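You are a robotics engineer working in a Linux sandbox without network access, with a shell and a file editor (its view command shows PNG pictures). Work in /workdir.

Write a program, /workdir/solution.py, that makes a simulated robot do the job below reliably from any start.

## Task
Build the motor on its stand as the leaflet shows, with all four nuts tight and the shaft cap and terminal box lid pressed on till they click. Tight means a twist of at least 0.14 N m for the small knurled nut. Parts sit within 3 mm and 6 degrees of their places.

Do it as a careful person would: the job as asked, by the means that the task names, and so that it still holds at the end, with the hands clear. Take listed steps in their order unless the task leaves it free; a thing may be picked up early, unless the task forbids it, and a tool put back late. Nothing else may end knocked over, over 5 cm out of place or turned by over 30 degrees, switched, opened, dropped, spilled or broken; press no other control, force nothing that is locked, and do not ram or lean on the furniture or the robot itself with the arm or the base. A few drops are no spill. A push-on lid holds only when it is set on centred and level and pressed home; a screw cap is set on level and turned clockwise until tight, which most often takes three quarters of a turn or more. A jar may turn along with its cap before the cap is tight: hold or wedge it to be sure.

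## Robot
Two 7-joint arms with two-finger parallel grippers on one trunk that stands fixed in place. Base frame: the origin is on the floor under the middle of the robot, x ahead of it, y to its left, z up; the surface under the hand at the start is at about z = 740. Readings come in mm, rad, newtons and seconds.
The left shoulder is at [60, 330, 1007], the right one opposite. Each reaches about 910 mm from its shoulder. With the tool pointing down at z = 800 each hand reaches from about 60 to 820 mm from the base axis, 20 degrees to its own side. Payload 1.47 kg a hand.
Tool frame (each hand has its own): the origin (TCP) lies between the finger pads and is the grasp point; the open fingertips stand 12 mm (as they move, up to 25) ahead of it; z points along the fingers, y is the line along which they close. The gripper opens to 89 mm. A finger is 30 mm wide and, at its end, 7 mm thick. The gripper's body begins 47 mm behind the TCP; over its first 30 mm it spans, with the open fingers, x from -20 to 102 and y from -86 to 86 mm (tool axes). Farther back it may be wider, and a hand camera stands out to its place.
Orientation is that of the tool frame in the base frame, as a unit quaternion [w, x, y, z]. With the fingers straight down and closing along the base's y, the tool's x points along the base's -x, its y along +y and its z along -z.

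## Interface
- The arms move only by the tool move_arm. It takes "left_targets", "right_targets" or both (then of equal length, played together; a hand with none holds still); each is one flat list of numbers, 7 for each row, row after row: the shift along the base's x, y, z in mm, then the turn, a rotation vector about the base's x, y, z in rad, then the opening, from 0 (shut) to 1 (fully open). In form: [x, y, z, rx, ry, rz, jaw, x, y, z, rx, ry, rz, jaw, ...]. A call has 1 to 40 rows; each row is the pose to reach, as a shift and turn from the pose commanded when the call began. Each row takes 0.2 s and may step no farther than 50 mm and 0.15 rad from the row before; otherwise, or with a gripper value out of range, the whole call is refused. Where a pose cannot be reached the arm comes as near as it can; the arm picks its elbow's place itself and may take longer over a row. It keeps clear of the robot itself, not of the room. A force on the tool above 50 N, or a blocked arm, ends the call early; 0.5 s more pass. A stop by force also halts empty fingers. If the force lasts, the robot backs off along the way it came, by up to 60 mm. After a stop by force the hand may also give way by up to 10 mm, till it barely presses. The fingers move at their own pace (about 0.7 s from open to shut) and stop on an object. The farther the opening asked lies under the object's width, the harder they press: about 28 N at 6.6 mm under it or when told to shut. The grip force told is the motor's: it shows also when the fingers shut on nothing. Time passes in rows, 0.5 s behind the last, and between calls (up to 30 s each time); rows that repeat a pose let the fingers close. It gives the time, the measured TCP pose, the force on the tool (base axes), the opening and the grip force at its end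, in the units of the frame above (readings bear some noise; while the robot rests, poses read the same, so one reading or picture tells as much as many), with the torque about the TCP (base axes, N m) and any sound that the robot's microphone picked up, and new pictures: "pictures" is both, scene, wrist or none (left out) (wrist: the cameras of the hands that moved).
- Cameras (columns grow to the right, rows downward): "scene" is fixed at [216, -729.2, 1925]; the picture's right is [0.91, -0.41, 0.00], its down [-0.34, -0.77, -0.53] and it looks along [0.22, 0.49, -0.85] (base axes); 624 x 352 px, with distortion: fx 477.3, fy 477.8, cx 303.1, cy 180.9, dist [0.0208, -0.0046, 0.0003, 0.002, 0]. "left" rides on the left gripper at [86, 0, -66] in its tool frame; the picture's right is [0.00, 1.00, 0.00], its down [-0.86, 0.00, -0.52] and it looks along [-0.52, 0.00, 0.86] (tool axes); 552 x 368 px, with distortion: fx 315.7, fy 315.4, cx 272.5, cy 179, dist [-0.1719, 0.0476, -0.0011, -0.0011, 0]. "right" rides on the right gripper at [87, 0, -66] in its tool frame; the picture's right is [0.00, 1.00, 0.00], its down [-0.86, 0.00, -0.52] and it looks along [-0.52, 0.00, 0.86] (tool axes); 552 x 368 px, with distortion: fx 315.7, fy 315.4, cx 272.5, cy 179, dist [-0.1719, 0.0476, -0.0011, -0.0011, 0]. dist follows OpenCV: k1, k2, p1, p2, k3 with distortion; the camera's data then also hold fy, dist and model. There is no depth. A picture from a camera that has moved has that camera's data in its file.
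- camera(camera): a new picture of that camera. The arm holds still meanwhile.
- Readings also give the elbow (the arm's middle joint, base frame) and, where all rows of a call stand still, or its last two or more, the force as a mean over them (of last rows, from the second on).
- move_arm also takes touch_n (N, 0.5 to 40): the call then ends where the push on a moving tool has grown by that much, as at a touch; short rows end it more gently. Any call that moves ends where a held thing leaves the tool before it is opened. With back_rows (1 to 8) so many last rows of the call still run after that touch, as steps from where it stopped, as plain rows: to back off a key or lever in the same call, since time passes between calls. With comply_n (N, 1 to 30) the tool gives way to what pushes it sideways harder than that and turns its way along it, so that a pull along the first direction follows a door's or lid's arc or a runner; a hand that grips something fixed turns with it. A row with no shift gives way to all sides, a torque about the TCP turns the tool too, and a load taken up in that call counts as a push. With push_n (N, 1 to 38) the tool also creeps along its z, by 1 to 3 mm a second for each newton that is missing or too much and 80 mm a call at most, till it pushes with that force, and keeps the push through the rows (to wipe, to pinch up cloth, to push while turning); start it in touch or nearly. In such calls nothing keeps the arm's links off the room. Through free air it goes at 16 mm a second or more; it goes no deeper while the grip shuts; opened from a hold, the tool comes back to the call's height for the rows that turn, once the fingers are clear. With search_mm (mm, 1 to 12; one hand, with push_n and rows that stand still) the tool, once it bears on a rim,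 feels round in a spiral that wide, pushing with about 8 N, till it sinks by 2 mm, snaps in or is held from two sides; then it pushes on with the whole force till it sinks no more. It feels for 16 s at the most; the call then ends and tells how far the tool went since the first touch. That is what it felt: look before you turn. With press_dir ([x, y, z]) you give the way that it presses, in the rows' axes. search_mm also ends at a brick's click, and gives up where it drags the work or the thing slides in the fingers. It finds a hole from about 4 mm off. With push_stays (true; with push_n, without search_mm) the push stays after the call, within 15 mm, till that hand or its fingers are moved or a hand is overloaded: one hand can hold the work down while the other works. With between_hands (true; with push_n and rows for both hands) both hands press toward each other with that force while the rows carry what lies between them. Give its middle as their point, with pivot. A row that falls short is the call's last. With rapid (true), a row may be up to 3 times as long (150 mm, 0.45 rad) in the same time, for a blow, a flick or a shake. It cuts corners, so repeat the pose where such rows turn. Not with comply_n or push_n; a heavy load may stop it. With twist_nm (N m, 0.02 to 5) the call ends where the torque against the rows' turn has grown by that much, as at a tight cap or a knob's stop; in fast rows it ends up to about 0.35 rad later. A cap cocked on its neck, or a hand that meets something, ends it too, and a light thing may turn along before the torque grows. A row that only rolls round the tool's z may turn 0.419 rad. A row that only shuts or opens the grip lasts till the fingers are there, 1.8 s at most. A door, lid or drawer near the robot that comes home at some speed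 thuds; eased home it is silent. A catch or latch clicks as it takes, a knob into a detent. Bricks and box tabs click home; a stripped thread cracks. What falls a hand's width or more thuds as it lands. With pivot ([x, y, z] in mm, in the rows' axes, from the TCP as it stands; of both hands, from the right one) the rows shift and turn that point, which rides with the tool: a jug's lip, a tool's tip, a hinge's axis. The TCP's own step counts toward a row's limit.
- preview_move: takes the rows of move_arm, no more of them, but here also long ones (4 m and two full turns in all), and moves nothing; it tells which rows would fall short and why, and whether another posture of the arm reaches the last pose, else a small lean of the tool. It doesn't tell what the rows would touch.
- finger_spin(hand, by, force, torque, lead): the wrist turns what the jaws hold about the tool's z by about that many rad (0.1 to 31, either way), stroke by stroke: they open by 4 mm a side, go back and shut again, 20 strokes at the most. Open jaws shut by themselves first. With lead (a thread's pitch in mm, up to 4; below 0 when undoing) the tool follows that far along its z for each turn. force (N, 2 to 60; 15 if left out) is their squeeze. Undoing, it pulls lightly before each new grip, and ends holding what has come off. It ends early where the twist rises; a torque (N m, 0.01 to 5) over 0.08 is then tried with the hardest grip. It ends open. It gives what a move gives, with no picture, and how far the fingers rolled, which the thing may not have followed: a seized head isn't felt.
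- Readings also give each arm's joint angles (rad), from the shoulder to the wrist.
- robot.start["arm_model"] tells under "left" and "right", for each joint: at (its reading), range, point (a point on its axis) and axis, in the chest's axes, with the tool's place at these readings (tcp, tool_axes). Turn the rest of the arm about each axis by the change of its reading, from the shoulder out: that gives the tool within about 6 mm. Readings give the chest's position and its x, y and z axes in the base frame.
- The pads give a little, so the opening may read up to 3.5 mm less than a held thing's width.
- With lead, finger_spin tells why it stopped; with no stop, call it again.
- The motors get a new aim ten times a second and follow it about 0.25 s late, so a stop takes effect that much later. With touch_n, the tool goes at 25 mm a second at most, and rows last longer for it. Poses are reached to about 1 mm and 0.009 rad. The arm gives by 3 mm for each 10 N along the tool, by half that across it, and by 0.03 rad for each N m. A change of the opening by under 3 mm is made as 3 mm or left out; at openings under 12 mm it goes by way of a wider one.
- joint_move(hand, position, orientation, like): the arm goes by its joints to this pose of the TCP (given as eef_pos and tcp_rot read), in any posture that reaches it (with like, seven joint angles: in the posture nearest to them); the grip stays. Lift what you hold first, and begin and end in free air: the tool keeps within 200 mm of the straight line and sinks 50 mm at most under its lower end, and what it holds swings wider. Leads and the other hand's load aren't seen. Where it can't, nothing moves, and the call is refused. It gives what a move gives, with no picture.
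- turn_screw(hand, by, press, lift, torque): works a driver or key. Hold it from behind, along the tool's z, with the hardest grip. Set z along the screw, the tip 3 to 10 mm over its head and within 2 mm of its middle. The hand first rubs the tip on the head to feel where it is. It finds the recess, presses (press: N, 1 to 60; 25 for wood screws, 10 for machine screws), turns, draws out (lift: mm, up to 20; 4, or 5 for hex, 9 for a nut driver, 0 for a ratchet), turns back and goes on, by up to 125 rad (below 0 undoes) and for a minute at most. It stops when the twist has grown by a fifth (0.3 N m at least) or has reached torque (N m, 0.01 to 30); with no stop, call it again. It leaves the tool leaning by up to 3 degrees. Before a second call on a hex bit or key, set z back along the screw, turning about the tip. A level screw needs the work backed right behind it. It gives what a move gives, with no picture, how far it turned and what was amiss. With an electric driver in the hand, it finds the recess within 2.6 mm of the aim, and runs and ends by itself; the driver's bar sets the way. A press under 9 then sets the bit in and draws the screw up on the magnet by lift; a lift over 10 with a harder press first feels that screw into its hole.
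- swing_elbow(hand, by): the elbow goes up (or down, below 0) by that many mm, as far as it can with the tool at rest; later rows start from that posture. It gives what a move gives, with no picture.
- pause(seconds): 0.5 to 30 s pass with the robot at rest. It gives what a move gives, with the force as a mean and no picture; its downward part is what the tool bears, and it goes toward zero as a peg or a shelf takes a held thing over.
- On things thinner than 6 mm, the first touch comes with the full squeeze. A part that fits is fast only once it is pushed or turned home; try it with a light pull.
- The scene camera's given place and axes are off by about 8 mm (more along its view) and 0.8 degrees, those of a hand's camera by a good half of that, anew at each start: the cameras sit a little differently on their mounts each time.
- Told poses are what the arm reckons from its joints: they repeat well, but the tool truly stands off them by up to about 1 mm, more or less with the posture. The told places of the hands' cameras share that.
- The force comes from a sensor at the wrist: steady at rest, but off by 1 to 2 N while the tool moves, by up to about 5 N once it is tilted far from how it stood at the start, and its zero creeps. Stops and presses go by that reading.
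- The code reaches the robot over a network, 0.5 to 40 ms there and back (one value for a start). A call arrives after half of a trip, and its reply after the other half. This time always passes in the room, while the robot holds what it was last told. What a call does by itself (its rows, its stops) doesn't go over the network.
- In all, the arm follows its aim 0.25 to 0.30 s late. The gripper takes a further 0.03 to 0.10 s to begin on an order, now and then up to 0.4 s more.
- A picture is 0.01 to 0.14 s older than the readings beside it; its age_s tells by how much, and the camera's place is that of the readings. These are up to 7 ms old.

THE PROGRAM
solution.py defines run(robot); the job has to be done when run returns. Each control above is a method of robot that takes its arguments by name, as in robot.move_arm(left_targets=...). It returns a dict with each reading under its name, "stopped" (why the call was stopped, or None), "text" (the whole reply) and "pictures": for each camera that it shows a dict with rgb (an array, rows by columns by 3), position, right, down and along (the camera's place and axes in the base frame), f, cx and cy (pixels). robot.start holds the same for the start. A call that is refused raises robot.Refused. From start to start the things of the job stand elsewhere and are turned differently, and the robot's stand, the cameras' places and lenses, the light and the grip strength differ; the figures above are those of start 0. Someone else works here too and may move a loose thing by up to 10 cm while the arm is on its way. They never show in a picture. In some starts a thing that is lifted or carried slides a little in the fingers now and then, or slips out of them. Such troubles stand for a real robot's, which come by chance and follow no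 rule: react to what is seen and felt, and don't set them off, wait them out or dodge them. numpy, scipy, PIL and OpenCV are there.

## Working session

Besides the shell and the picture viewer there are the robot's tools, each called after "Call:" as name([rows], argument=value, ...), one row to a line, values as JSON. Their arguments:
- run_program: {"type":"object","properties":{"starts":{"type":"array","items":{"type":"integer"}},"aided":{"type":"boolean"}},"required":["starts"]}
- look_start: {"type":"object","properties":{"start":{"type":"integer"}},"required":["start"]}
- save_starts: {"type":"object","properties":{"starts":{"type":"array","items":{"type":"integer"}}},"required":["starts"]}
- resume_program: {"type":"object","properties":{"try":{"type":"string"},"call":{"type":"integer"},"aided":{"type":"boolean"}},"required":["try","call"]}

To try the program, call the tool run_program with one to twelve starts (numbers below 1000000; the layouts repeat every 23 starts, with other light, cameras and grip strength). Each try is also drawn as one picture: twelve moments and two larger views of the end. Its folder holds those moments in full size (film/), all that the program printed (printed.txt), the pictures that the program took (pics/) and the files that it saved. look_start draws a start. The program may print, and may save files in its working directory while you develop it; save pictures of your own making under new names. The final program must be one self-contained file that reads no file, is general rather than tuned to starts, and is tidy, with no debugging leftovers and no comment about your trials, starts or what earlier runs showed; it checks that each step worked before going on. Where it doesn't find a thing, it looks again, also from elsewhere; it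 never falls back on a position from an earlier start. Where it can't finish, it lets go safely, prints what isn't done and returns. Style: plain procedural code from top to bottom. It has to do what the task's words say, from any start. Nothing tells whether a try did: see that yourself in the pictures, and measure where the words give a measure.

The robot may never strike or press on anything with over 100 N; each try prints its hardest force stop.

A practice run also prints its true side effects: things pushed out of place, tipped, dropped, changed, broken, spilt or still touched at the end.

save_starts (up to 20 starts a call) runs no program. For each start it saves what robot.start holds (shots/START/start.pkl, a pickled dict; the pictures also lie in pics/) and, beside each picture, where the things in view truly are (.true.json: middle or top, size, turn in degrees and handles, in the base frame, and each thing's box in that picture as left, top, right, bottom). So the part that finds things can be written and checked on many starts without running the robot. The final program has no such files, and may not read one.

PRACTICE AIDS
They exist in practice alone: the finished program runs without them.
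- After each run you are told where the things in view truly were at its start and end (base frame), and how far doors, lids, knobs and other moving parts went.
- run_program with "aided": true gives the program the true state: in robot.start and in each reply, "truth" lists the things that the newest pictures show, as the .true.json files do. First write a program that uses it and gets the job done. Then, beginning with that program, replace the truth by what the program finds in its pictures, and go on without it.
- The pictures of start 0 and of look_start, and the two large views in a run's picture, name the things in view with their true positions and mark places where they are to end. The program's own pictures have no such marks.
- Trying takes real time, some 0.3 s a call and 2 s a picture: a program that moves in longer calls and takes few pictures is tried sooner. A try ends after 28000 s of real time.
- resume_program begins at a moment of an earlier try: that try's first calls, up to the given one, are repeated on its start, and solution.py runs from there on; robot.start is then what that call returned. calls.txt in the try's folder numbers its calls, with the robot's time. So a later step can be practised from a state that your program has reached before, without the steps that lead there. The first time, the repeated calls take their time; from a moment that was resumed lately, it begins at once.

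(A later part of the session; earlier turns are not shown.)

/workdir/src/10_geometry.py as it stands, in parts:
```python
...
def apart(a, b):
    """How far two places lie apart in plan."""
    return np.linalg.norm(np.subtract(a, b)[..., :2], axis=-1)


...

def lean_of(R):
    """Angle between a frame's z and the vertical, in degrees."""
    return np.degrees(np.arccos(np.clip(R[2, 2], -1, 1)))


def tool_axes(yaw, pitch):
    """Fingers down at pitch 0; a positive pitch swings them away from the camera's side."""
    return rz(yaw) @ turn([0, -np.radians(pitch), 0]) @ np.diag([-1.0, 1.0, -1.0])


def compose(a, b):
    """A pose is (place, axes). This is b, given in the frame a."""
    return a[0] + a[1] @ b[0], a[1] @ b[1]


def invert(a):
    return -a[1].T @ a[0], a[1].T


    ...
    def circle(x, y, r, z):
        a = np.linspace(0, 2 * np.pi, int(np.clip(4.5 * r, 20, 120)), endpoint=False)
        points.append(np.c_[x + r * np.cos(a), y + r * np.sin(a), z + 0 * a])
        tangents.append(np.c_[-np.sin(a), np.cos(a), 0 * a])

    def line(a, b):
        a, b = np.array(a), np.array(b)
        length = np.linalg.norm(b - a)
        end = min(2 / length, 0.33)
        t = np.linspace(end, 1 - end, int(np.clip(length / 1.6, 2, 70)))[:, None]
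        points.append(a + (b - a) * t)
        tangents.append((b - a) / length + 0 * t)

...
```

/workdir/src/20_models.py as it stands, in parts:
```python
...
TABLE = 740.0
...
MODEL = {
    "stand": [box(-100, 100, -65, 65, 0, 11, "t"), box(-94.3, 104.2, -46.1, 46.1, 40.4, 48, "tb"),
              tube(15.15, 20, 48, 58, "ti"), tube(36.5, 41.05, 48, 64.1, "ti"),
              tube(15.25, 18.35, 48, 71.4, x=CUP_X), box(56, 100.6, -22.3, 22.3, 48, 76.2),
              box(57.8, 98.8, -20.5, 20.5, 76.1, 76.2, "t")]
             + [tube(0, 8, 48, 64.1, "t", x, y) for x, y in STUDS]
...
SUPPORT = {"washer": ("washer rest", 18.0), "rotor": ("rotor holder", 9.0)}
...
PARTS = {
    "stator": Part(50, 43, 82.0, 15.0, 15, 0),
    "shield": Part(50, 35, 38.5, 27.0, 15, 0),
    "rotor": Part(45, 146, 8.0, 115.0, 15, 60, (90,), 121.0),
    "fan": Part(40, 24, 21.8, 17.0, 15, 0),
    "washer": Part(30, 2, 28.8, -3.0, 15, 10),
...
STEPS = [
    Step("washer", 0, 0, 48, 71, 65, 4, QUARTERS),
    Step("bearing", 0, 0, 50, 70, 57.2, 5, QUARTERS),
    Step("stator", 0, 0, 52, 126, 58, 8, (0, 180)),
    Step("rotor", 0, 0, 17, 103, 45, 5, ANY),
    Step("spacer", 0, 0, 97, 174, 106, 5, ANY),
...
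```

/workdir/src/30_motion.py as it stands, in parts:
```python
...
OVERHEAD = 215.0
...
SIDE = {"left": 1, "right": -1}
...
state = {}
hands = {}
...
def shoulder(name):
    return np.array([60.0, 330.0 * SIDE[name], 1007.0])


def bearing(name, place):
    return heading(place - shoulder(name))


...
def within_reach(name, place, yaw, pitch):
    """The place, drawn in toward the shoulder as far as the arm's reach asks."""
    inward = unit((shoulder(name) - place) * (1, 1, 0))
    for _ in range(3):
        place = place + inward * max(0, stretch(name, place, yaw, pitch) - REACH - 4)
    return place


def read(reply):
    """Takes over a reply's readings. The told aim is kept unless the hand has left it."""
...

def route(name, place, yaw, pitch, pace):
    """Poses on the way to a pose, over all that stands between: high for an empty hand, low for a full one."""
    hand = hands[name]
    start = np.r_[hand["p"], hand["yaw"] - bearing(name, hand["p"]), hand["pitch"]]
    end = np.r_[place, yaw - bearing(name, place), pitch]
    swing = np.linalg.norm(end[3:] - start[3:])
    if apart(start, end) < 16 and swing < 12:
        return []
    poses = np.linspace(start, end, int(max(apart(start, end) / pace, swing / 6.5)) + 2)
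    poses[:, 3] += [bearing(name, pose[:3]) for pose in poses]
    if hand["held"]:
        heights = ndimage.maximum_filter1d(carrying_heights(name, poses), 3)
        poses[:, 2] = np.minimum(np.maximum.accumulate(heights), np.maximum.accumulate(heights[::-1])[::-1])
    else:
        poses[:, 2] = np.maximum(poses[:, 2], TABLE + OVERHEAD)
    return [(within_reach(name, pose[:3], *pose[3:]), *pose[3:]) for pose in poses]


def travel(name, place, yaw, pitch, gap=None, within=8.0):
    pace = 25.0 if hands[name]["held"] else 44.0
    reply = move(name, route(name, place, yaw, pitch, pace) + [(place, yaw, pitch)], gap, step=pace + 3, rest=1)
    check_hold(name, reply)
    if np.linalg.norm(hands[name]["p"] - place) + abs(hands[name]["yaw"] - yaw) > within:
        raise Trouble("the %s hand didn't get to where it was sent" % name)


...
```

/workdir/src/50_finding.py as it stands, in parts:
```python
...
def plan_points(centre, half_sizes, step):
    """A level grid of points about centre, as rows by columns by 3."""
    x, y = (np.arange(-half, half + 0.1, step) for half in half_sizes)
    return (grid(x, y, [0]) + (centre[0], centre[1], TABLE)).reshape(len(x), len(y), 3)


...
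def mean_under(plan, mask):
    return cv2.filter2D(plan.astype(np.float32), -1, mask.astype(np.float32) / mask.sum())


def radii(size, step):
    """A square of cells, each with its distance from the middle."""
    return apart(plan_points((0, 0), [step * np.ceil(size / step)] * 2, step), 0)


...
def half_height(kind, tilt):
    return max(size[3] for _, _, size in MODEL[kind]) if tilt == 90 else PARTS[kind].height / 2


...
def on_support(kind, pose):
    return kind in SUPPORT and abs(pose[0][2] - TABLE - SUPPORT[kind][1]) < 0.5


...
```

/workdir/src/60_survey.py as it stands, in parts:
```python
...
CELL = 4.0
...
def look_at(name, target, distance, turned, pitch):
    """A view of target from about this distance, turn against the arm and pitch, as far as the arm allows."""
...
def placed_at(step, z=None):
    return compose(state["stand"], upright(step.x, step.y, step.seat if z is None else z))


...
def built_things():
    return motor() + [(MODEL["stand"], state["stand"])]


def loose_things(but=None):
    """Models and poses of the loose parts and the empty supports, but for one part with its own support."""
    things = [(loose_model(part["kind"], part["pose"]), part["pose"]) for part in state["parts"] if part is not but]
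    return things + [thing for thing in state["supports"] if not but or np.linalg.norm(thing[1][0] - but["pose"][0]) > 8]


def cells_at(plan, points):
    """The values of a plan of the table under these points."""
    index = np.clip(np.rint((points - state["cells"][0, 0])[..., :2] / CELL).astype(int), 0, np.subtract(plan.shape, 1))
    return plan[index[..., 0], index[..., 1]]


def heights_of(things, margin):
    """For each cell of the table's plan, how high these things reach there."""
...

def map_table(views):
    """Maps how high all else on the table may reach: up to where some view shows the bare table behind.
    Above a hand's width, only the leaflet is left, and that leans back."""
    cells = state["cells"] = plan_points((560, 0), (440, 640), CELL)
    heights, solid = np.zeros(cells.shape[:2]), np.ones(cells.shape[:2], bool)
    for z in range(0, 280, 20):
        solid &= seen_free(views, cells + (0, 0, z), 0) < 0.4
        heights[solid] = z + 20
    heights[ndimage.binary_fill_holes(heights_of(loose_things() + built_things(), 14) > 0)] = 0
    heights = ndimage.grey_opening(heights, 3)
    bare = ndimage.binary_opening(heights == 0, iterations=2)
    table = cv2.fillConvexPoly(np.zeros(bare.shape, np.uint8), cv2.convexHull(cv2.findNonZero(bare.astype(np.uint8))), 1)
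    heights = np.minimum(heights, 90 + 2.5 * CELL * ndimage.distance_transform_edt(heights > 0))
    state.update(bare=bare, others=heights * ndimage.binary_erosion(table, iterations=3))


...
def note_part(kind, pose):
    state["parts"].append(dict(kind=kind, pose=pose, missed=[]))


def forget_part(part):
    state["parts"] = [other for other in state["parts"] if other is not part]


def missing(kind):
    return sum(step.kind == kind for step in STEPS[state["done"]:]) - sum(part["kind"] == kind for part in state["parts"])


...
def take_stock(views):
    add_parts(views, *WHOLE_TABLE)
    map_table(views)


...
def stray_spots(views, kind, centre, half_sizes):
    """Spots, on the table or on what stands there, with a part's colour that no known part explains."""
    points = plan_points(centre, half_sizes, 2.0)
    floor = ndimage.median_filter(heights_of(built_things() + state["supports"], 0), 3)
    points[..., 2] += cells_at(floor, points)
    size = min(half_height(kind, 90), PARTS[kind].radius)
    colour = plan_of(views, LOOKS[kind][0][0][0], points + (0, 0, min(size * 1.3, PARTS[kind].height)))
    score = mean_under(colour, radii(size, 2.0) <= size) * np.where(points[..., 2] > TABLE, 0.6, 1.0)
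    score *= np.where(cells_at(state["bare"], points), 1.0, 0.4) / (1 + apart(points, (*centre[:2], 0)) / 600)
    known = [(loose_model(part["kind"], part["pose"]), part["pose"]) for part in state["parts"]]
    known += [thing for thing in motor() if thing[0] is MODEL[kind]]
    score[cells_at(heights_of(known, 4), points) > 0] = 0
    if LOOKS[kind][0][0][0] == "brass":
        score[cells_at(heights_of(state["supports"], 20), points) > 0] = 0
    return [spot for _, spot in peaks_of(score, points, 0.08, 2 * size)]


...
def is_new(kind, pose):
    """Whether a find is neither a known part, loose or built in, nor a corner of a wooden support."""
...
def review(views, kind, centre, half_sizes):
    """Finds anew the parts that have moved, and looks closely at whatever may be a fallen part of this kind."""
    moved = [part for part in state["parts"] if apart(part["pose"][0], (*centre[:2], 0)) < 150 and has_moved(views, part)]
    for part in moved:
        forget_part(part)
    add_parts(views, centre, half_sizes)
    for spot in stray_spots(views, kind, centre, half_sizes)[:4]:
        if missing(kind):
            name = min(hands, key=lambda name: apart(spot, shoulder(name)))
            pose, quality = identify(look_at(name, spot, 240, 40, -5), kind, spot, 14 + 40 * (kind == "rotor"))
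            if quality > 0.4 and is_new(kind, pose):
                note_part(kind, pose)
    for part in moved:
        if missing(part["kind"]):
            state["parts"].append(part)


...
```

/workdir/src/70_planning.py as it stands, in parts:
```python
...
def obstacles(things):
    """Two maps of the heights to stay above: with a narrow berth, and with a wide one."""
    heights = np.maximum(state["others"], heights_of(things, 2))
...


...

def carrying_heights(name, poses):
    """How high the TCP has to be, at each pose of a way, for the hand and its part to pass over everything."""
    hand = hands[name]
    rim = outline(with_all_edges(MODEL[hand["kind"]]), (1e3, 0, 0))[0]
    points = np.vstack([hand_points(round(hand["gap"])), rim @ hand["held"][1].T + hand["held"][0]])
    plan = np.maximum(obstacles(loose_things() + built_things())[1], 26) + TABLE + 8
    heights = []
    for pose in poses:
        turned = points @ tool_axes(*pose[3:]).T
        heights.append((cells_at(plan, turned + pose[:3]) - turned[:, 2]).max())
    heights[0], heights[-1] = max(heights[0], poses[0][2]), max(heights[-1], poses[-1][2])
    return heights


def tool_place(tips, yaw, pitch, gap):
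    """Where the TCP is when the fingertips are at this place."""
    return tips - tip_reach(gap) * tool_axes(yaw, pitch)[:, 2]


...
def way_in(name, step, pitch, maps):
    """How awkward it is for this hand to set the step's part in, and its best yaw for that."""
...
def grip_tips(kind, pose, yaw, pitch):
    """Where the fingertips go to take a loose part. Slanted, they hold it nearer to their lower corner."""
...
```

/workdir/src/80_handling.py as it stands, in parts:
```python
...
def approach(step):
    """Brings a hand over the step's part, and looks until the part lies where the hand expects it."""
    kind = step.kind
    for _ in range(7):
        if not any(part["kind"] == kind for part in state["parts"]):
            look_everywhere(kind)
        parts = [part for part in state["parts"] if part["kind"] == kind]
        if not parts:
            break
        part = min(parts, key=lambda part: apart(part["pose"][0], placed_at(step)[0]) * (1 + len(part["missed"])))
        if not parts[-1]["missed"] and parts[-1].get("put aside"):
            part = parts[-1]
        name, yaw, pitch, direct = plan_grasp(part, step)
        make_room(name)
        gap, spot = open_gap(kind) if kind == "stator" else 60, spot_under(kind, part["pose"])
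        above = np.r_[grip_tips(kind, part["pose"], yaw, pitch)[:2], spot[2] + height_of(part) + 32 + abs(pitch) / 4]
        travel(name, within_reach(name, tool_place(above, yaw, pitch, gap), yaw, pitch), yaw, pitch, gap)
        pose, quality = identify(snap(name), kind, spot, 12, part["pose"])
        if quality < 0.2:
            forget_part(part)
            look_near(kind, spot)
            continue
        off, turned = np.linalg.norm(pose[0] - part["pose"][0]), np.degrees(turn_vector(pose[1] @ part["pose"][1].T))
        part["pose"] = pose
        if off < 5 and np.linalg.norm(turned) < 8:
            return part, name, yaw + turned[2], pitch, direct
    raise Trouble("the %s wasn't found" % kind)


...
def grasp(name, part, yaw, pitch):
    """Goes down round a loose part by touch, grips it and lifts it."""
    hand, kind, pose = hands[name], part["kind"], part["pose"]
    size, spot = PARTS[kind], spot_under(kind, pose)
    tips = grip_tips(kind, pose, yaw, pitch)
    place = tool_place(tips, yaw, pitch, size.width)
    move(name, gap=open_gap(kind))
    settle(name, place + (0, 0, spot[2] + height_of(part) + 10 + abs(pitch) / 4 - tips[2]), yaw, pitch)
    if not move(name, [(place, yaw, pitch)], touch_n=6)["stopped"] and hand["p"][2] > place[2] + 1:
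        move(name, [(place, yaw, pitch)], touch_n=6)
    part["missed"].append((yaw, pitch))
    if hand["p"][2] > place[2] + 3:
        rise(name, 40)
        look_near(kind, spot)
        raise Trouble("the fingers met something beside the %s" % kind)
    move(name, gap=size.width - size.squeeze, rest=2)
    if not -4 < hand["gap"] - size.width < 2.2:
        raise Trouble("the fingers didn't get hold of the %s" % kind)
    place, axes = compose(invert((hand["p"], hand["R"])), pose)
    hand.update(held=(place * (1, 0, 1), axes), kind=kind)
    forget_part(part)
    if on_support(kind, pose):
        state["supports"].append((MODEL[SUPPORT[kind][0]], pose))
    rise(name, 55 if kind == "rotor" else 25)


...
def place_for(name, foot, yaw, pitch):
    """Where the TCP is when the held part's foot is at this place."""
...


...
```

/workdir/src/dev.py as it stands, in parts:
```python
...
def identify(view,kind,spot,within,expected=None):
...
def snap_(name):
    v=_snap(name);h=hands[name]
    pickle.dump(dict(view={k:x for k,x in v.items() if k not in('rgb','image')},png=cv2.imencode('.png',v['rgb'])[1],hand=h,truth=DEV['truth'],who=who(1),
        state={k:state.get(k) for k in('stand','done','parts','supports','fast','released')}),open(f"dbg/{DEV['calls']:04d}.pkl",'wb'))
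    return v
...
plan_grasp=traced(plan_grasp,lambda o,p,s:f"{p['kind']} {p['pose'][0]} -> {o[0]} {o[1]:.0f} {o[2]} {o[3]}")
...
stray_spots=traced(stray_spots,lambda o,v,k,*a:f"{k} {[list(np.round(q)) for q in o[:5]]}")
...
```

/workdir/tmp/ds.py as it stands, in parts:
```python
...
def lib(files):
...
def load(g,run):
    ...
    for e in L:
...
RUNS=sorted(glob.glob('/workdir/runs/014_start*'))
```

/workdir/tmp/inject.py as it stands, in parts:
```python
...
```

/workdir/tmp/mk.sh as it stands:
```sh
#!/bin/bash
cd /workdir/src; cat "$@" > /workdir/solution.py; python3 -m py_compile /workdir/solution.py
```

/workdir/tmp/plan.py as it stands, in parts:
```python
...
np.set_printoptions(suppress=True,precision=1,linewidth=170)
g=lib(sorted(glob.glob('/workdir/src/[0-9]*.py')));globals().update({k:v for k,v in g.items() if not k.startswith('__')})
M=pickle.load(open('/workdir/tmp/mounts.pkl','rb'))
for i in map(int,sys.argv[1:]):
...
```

View /workdir/tmp/o.jpg

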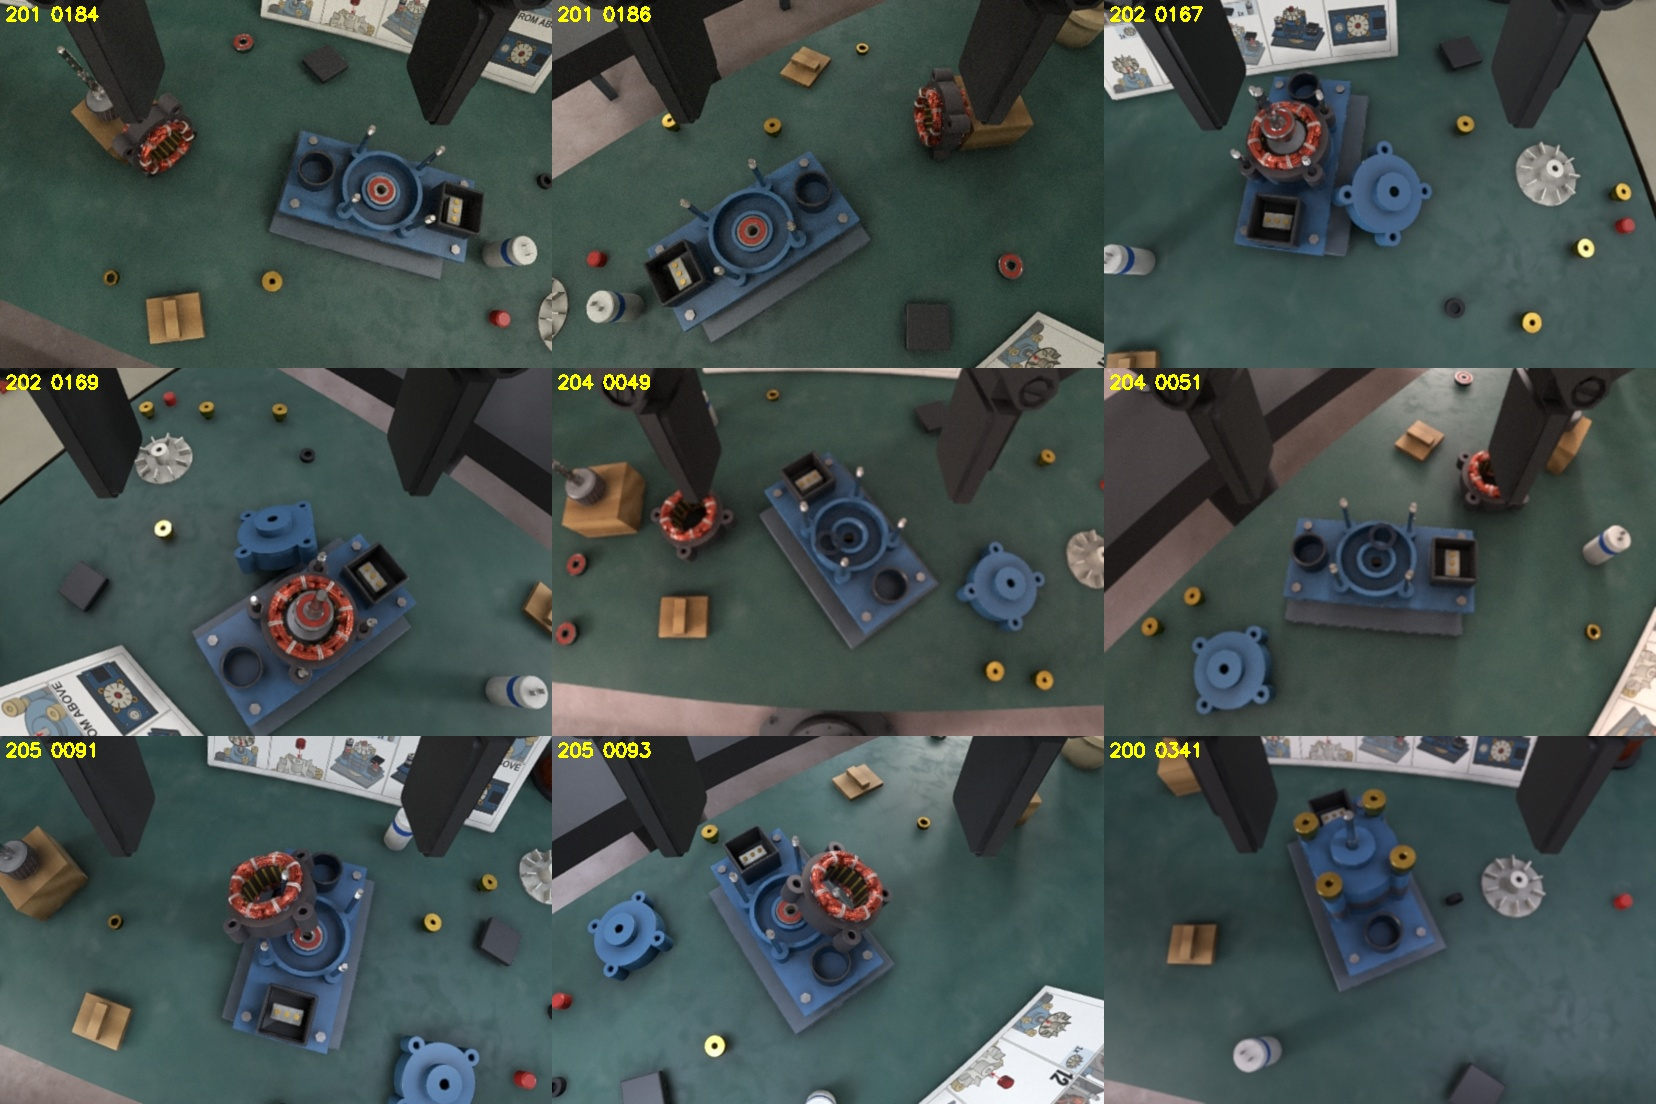

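```bash
cd /workdir/src; python3 - <<'EOF'
def sub(f,a,b,n=1):
    s=open(f).read();assert s.count(a)>=1,(f,a);open(f,'w').write(s.replace(a,b,n))
s=open('30_motion.py').read()
a=s.index('def route(');b=s.index('def travel(')
s=s[:a]+'''def route(name, place, yaw, pitch, pace):
    """Poses on the way to a pose, over all that stands between: high for an empty hand, low for a full one."""
    hand = hands[name]
    start = np.array([hand["yaw"] - bearing(name, hand["p"]), hand["pitch"]])
    swing = (yaw - bearing(name, place), pitch) - start
    if apart(hand["p"], place) < 16 and np.linalg.norm(swing) < 12:
        return []
    places, risk = carrying_way(name, place) if hand["held"] else (np.linspace(hand["p"], place, 200), np.ones(200))
    turned = np.r_[0, np.cumsum(risk[1:] ** -2)] / np.sum(risk[1:] ** -2)
    rows = np.maximum(apart(places[1:], places[:-1]) / pace, np.diff(turned) * np.linalg.norm(swing) / 6.5)
    rows = np.r_[0, np.cumsum(rows)]
    poses = resample(np.c_[places, start + turned[:, None] * swing], rows, int(rows[-1]) + 2)
    poses[:, 3] += [bearing(name, pose[:3]) for pose in poses]
    if hand["held"]:
        heights = ndimage.maximum_filter1d(carrying_heights(name, poses), 3)
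        poses[:, 2] = np.minimum(np.maximum.accumulate(heights), np.maximum.accumulate(heights[::-1])[::-1])
    else:
        poses[:, 2] = np.maximum(poses[:, 2], TABLE + OVERHEAD)
    return [(within_reach(name, pose[:3], *pose[3:]), *pose[3:]) for pose in poses]


'''+s[b:]
open('30_motion.py','w').write(s)
sub('10_geometry.py','''def lean_of(''','''def resample(rows, along, count):
    """So many rows, evenly spaced by the measure along."""
    return np.transpose([np.interp(np.linspace(0, along[-1], count), along, column) for column in np.transpose(rows)])


def lean_of(''')
sub('70_planning.py','''def carrying_heights(''','''def carrying_way(name, place):
    """Places along a way that keeps a carried part over the bare table as far as it can, and how bad a fall
    would be at each: worst over the stand's cup and box, from which nothing can be taken out."""
    hand, cells = hands[name], state["cells"]
    pockets = np.any([apart(cells, placed_at(step)[0]) < 22 for step in STEPS[-2:]], axis=0)
    risk = 1.0 + 10 * ((apart(cells, shoulder(name)) > 700) | (SIDE[name] * cells[..., 1] < -240))
    for weight, area in ((8, heights_of(built_things(), 0) > 0), (8, pockets),
                         (3, ~state["bare"] | (heights_of(loose_things(), 0) > 0))):
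        room = ndimage.distance_transform_edt(~area) * CELL - half_height(hand["kind"], 90)
        risk += weight * np.exp(-np.maximum(room, 0) / 20)
    stops = plan_points((hand["p"] + place) / 2, abs(hand["p"] - place)[:2] / 2 + 170, 36.0).reshape(-1, 3)
    stops = np.vstack([hand["p"], place, stops])
    cost = sum(cells_at(risk, stops[:, None] * t + stops * (1 - t)) for t in np.linspace(0.025, 0.975, 20)) / 20
    cost = cost * apart(stops[:, None], stops) + 30 * (1 - np.eye(len(stops)))
    corners = stops[[0, *np.unravel_index((cost[0][:, None] + cost + cost[1]).argmin(), cost.shape), 1]]
    places = resample(corners, np.r_[0, np.cumsum(apart(corners[1:], corners[:-1]) + 1e-6)], 200)
    return places, cells_at(risk, places)


def carrying_heights(''')
sub('70_planning.py','''    plan = np.maximum(obstacles(loose_things() + built_things())[1], 26) + TABLE + 8
''','''    built = ndimage.maximum_filter(heights_of(built_things(), 2), 5) + 6
    plan = np.maximum(np.maximum(obstacles(loose_things())[1], built), 26) + TABLE + 8
''')
# approach: a blocked way counts as a miss
sub('80_handling.py','''        travel(name, within_reach(name, tool_place(above, yaw, pitch, gap), yaw, pitch), yaw, pitch, gap)
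        pose, quality''','''        part["missed"].append((yaw, pitch))
        travel(name, within_reach(name, tool_place(above, yaw, pitch, gap), yaw, pitch), yaw, pitch, gap)
        part["missed"].pop()
        pose, quality''')
# stray spots
sub('60_survey.py','''    score = mean_under(colour, radii(size, 2.0) <= size) * np.where(points[..., 2] > TABLE, 0.6, 1.0)
''','''    radius = radii(2 * size, 2.0)
    score = mean_under(colour, radius <= size) - mean_under(colour, (radius > 1.4 * size) & (radius < 2 * size))
    score *= np.where(points[..., 2] > TABLE, 0.6, 1.0) * ~cells_at(pockets(36), points)
''')
sub('60_survey.py','''def map_table(''','''def pockets(radius):
    """The cells about the stand's cup and terminal box, from which nothing can be taken out."""
    return np.any([apart(state["cells"], placed_at(step)[0]) < radius for step in STEPS[-2:]], axis=0)


def map_table(''')
sub('70_planning.py','''    would be at each: worst over the stand's cup and box, from which nothing can be taken out."""
    hand, cells = hands[name], state["cells"]
    pockets = np.any([apart(cells, placed_at(step)[0]) < 22 for step in STEPS[-2:]], axis=0)
''','''    would be at each."""
    hand, cells = hands[name], state["cells"]
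''')
sub('70_planning.py','(8, pockets),','(8, pockets(22)),')
sub('60_survey.py','''    for spot in stray_spots(views, kind, centre, half_sizes)[:4]:
        if missing(kind):
            name = min(hands, key=lambda name: apart(spot, shoulder(name)))
            pose, quality = identify(look_at(name, spot, 240, 40, -5), kind, spot, 14 + 40 * (kind == "rotor"))
            if quality > 0.4 and is_new(kind, pose):
                note_part(kind, pose)
''','''    finds = []
    for spot in stray_spots(views, kind, centre, half_sizes)[:4 * (missing(kind) > 0)]:
        name = min(hands, key=lambda name: apart(spot, shoulder(name)))
        pose, quality = identify(look_at(name, spot, 240, 40, -5), kind, spot, 14 + 40 * (kind == "rotor"))
        finds.append((pose, quality * is_new(kind, pose)))
        if finds[-1][1] > 0.6:
            break
    pose, quality = max(finds, key=lambda find: find[1], default=(None, 0))
    if quality > 0.4:
        note_part(kind, pose)
''')
EOF
../tmp/mk.sh [0-9]*.py dev.py; cat > ../tmp/plan2.py <<'EOF'
from ds import *
np.set_printoptions(suppress=True,precision=1,linewidth=170)
g=lib(sorted(glob.glob('/workdir/src/[0-9]*.py')));globals().update({k:v for k,v in g.items() if not k.startswith('__')})
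M=pickle.load(open('/workdir/tmp/mounts.pkl','rb'));ims=[]
for i in map(int,sys.argv[1:]):
    r=RUNS[i];V,T=load(g,r);S=M[r]['S'];t0=time.time()
    state.update({"done":0,"parts":[],"supports":[],"stand":S})
    for n in SIDE: hands[n].update(mount=M[r][n],p=np.array([400,SIDE[n]*420,1060.]),yaw=50*SIDE[n],pitch=0,held=None)
    take_stock(V);txt=''
    im=np.dstack([np.clip(np.maximum(state['others'],heights_of(loose_things()+built_things(),0))*2+60*(heights_of(loose_things()+built_things(),0)>0)+30*~state['bare'],0,255)]*3).astype(np.uint8)
    im=cv2.resize(im,None,fx=3,fy=3,interpolation=cv2.INTER_NEAREST);tt=0
    for step in STEPS:
        part=[p for p in state['parts'] if p['kind']==step.kind][0];kind=step.kind
        n,y,p,d=plan_grasp(part,step)
        tips=grip_tips(kind,part['pose'],y,p)
        w=way_in(n,step,p,obstacles(loose_things(part)))
        forget_part(part)
        if on_support(kind,part['pose']): state['supports'].append((MODEL[SUPPORT[kind][0]],part['pose']))
        h=hands[n];place=tool_place(tips,y,p,PARTS[kind].width)
        h.update(p=place+(0,0,55 if kind=='rotor' else 25),yaw=y,pitch=p,R=tool_axes(y,p),kind=kind,gap=PARTS[kind].width,held=compose(invert((place,tool_axes(y,p))),part['pose']))
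        if d:
            goal=place_for(n,placed_at(step,step.hover+3)[0],w[1],p);t1=time.time()
            R=route(n,goal,w[1],p,25.);tt+=time.time()-t1
            txt+=f" {kind[:3]} {len(R)}:{max(q[0][2] for q in R)-goal[2]:.0f}"
            P=[tuple(int(x) for x in ((q[0]-state['cells'][0,0])[1::-1]/CELL*3+1)) for q in R]
            for a,b,q in zip(P,P[1:],R):
                z=(q[0][2]+h['held'][0]@tool_axes(*q[1:])[2]-TABLE);c=(0,255,0) if z<60 else (0,255,255) if z<110 else (0,0,255)
                cv2.line(im,a,b,c,1,cv2.LINE_AA);cv2.circle(im,a,1,c,-1)
            cv2.putText(im,kind[:3],P[0],0,.4,(255,200,0),1)
        h['held']=None
        state['done']+=1
    print(r[-2:],round(tt,1),txt,flush=True);ims.append(im[100:600,80:900])
cv2.imwrite('o.jpg',np.vstack([np.hstack(ims[:2]),np.hstack(ims[2:4])]))
EOF
cd ../tmp; python3 plan2.py 0 2 5 7
```

```text
23 3.7  was 9:60 bea 15:58 sta 26:34 rot 18:3 spa 27:0 bea 22:0 shi 12:2 nut 14:1 nut 24:1 nut 19:18 nut 30:18 sea 18:0 fan 20:0 cap 22:0 lid 39:0 cap 12:61
25 3.7  was 10:60 bea 29:58 sta 10:2 rot 14:25 spa 25:0 bea 19:0 shi 19:2 nut 17:1 nut 23:1 nut 10:1 nut 20:1 sea 25:0 fan 22:0 cap 14:0 lid 13:0 cap 27:56
28 3.8  was 19:60 bea 17:58 sta 24:2 rot 18:3 spa 16:0 bea 12:0 shi 12:2 nut 11:1 nut 16:47 nut 18:35 nut 17:1 sea 11:0 fan 16:0 cap 20:0 lid 26:52 cap 24:15
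30 3.1  was 15:60 bea 6:58 sta 29:2 rot 20:3 bea 14:0 shi 20:2 nut 18:1 nut 21:1 nut 16:17 nut 23:47 sea 14:0 cap 21:0 cap 17:15
```

View /workdir/tmp/o.jpg

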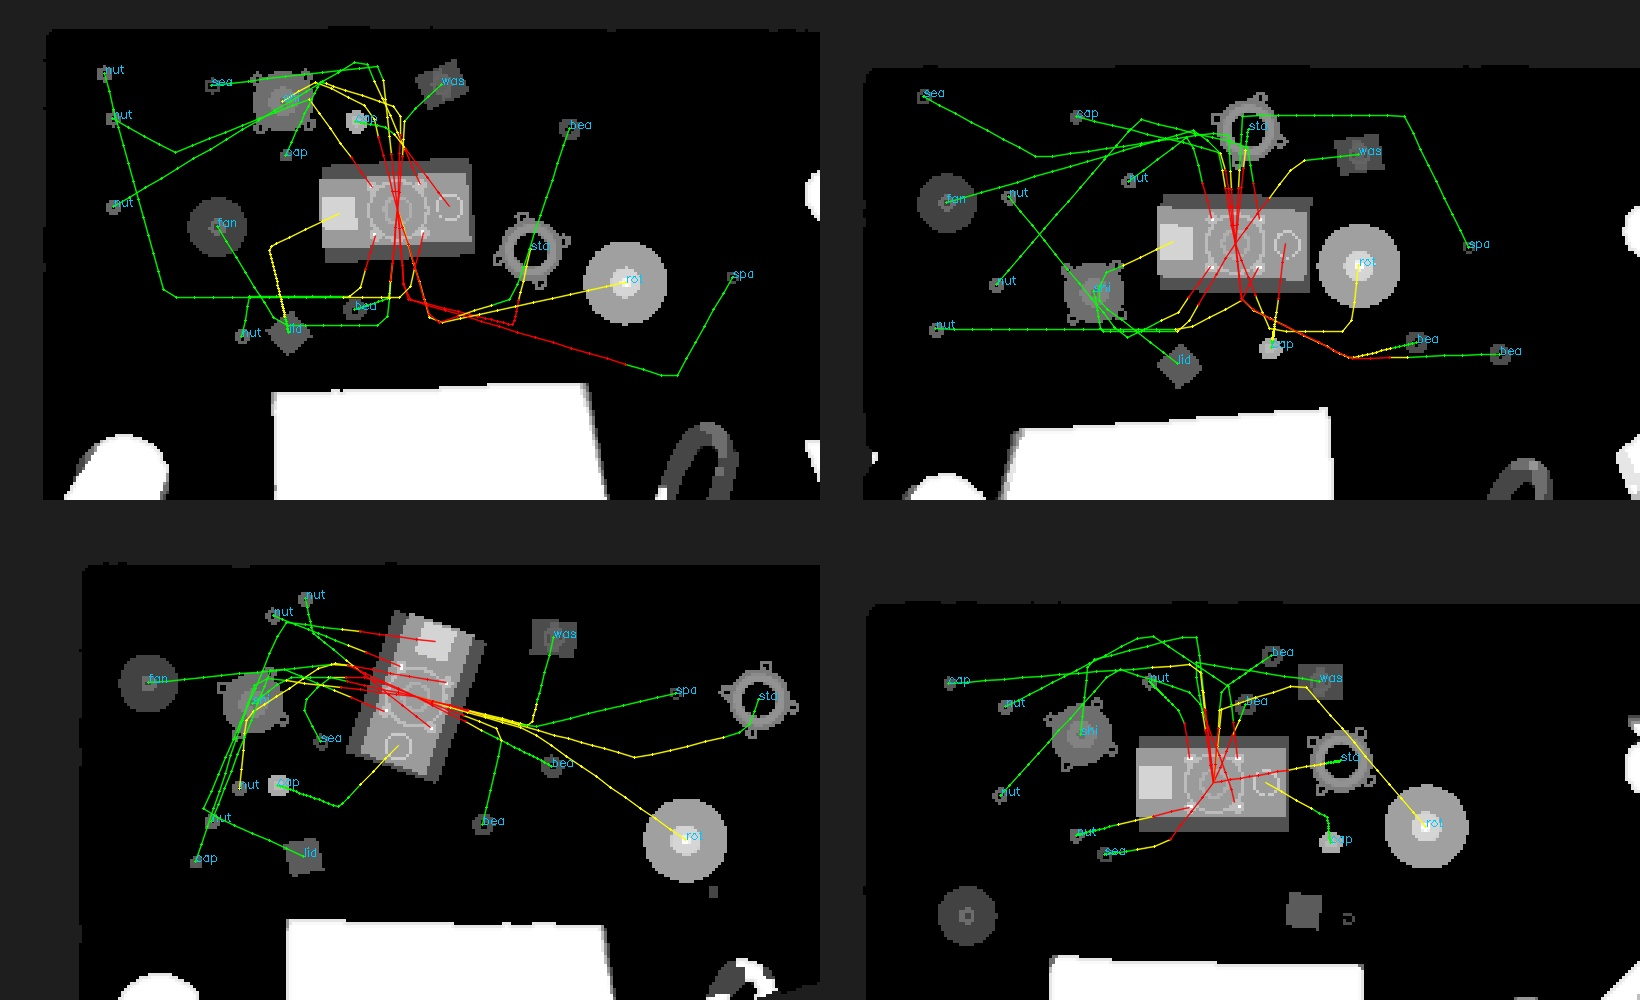

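```bash
cd /workdir/src; python3 - <<'EOF'
def sub(f,a,b,n=1):
    s=open(f).read();assert s.count(a)>=1,(f,a);open(f,'w').write(s.replace(a,b,n))
sub('70_planning.py','''    for weight, area in ((8, heights_of(built_things(), 0) > 0), (8, pockets(22)),
                         (3, ~state["bare"] | (heights_of(loose_things(), 0) > 0))):
        room = ndimage.distance_transform_edt(~area) * CELL - half_height(hand["kind"], 90)
        risk += weight * np.exp(-np.maximum(room, 0) / 20)
''','''    for area, weight, fade in ((heights_of(built_things(), 0) > 0, 7, 15), (pockets(22), 7, 15),
                               (heights_of(loose_things(), 0) > 0, 2, 15), (~state["bare"], 8, 30)):
        room = ndimage.distance_transform_edt(~area) * CELL - half_height(hand["kind"], 90)
        risk += weight * np.exp(-np.maximum(room, 0) / fade)
''')
EOF
../tmp/mk.sh [0-9]*.py dev.py; cd ../tmp; python3 plan2.py 0 2 3 9; grep -n 'STEP 0' ../runs/022_start201/log.txt
```

```text
23 3.8  was 9:60 bea 15:58 sta 25:34 rot 17:3 spa 28:0 bea 15:0 shi 11:2 nut 14:1 nut 23:1 nut 17:18 nut 29:18 sea 15:0 fan 18:0 cap 21:0 lid 39:0 cap 12:61
25 3.9  was 10:60 bea 28:58 sta 10:2 rot 14:25 spa 19:0 bea 19:0 shi 18:2 nut 16:1 nut 22:1 nut 8:1 nut 20:1 sea 24:0 fan 22:0 cap 14:0 lid 13:0 cap 27:56
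26 3.3  was 21:22 bea 15:37 sta 11:2 rot 18:3 spa 17:0 bea 17:0 shi 21:2 nut 49:1 nut 49:1 nut 48:1 sea 16:0 cap 14:0 lid 13:56 cap 25:19
32 3.8  was 13:60 bea 10:58 sta 19:2 rot 13:3 spa 17:0 bea 10:0 shi 27:2 nut 18:1 nut 13:1 nut 12:47 nut 25:1 sea 11:0 fan 22:0 cap 9:0 lid 8:0 cap 18:61
24:[35 t68 w222] === STEP 0 washer
```

View /workdir/tmp/o.jpg

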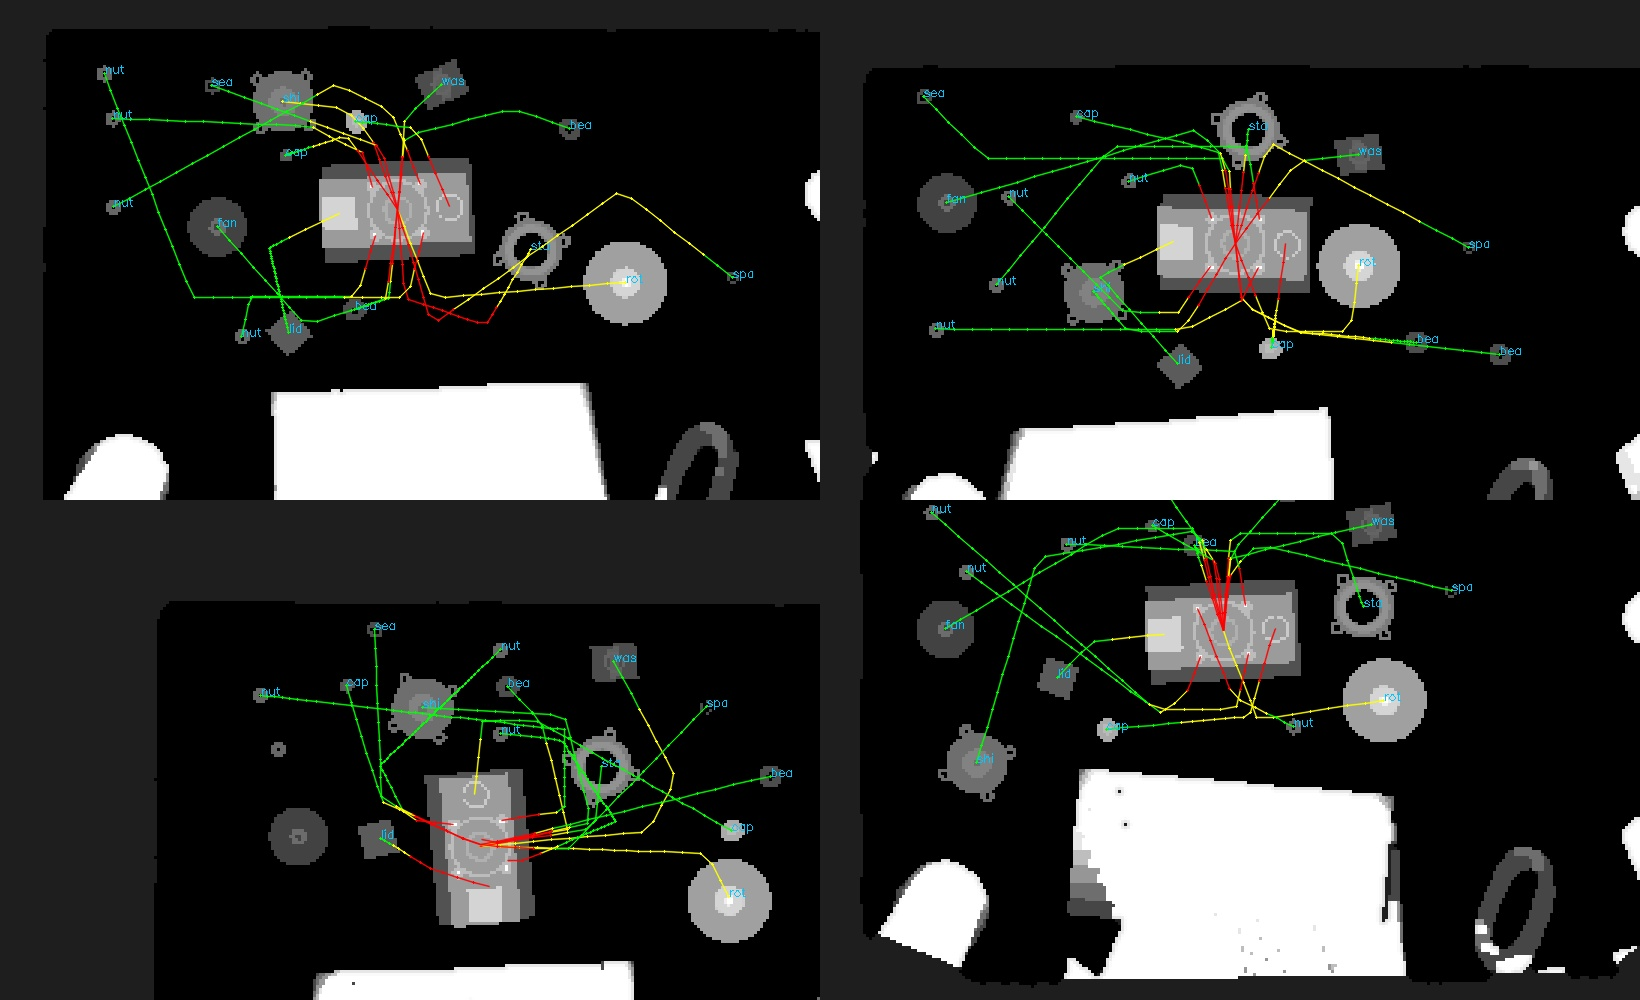

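```bash
cd /workdir; ls; ls src tmp | head -100; wc -l src/*.py; ls runs | tail -20
```

```text
__pycache__
pics
runs
shots
solution.py
src
start0
tmp
src:
00_head.py
10_geometry.py
20_models.py
30_motion.py
40_vision.py
50_finding.py
60_survey.py
70_planning.py
80_handling.py
90_job.py
dev.py
old

tmp:
a.png
b.png
ba.py
base.py
c5
c6
cal.py
col.py
cr.py
d0.txt
d1.txt
det.py
det0.txt
det1.txt
det2.py
det3.py
ds.py
edge.py
h0.png
h1.png
h11.png
h3.png
h7.png
h8.png
inject.py
lay.py
lg.py
m0.png
m1.png
m2.png
mk.sh
mont.py
mounts.pkl
need.py
o.jpg
plan.py
plan2.py
rep.py
sheet.py
src_016
stat.py
sumlog.py
t1.py
t2.py
t3.py
t38.py
t4.py
t5.py
t6.py
t7.py
t8.py
t9.py
undef.py
util.py
x6.pkl
x7.pkl
zoom.py
   15 src/00_head.py
  134 src/10_geometry.py
   78 src/20_models.py
  225 src/30_motion.py
  180 src/40_vision.py
  235 src/50_finding.py
  226 src/60_survey.py
  191 src/70_planning.py
  321 src/80_handling.py
   89 src/90_job.py
  108 src/dev.py
 1802 total
021_start60
021_start61
021_start63
021_start64
021_start72
021_start77
021_start81
021_start85
022_start104
022_start200
022_start201
022_start202
022_start203
022_start204
022_start205
022_start59
022_start72
022_start81
022_start85
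022_start95
```

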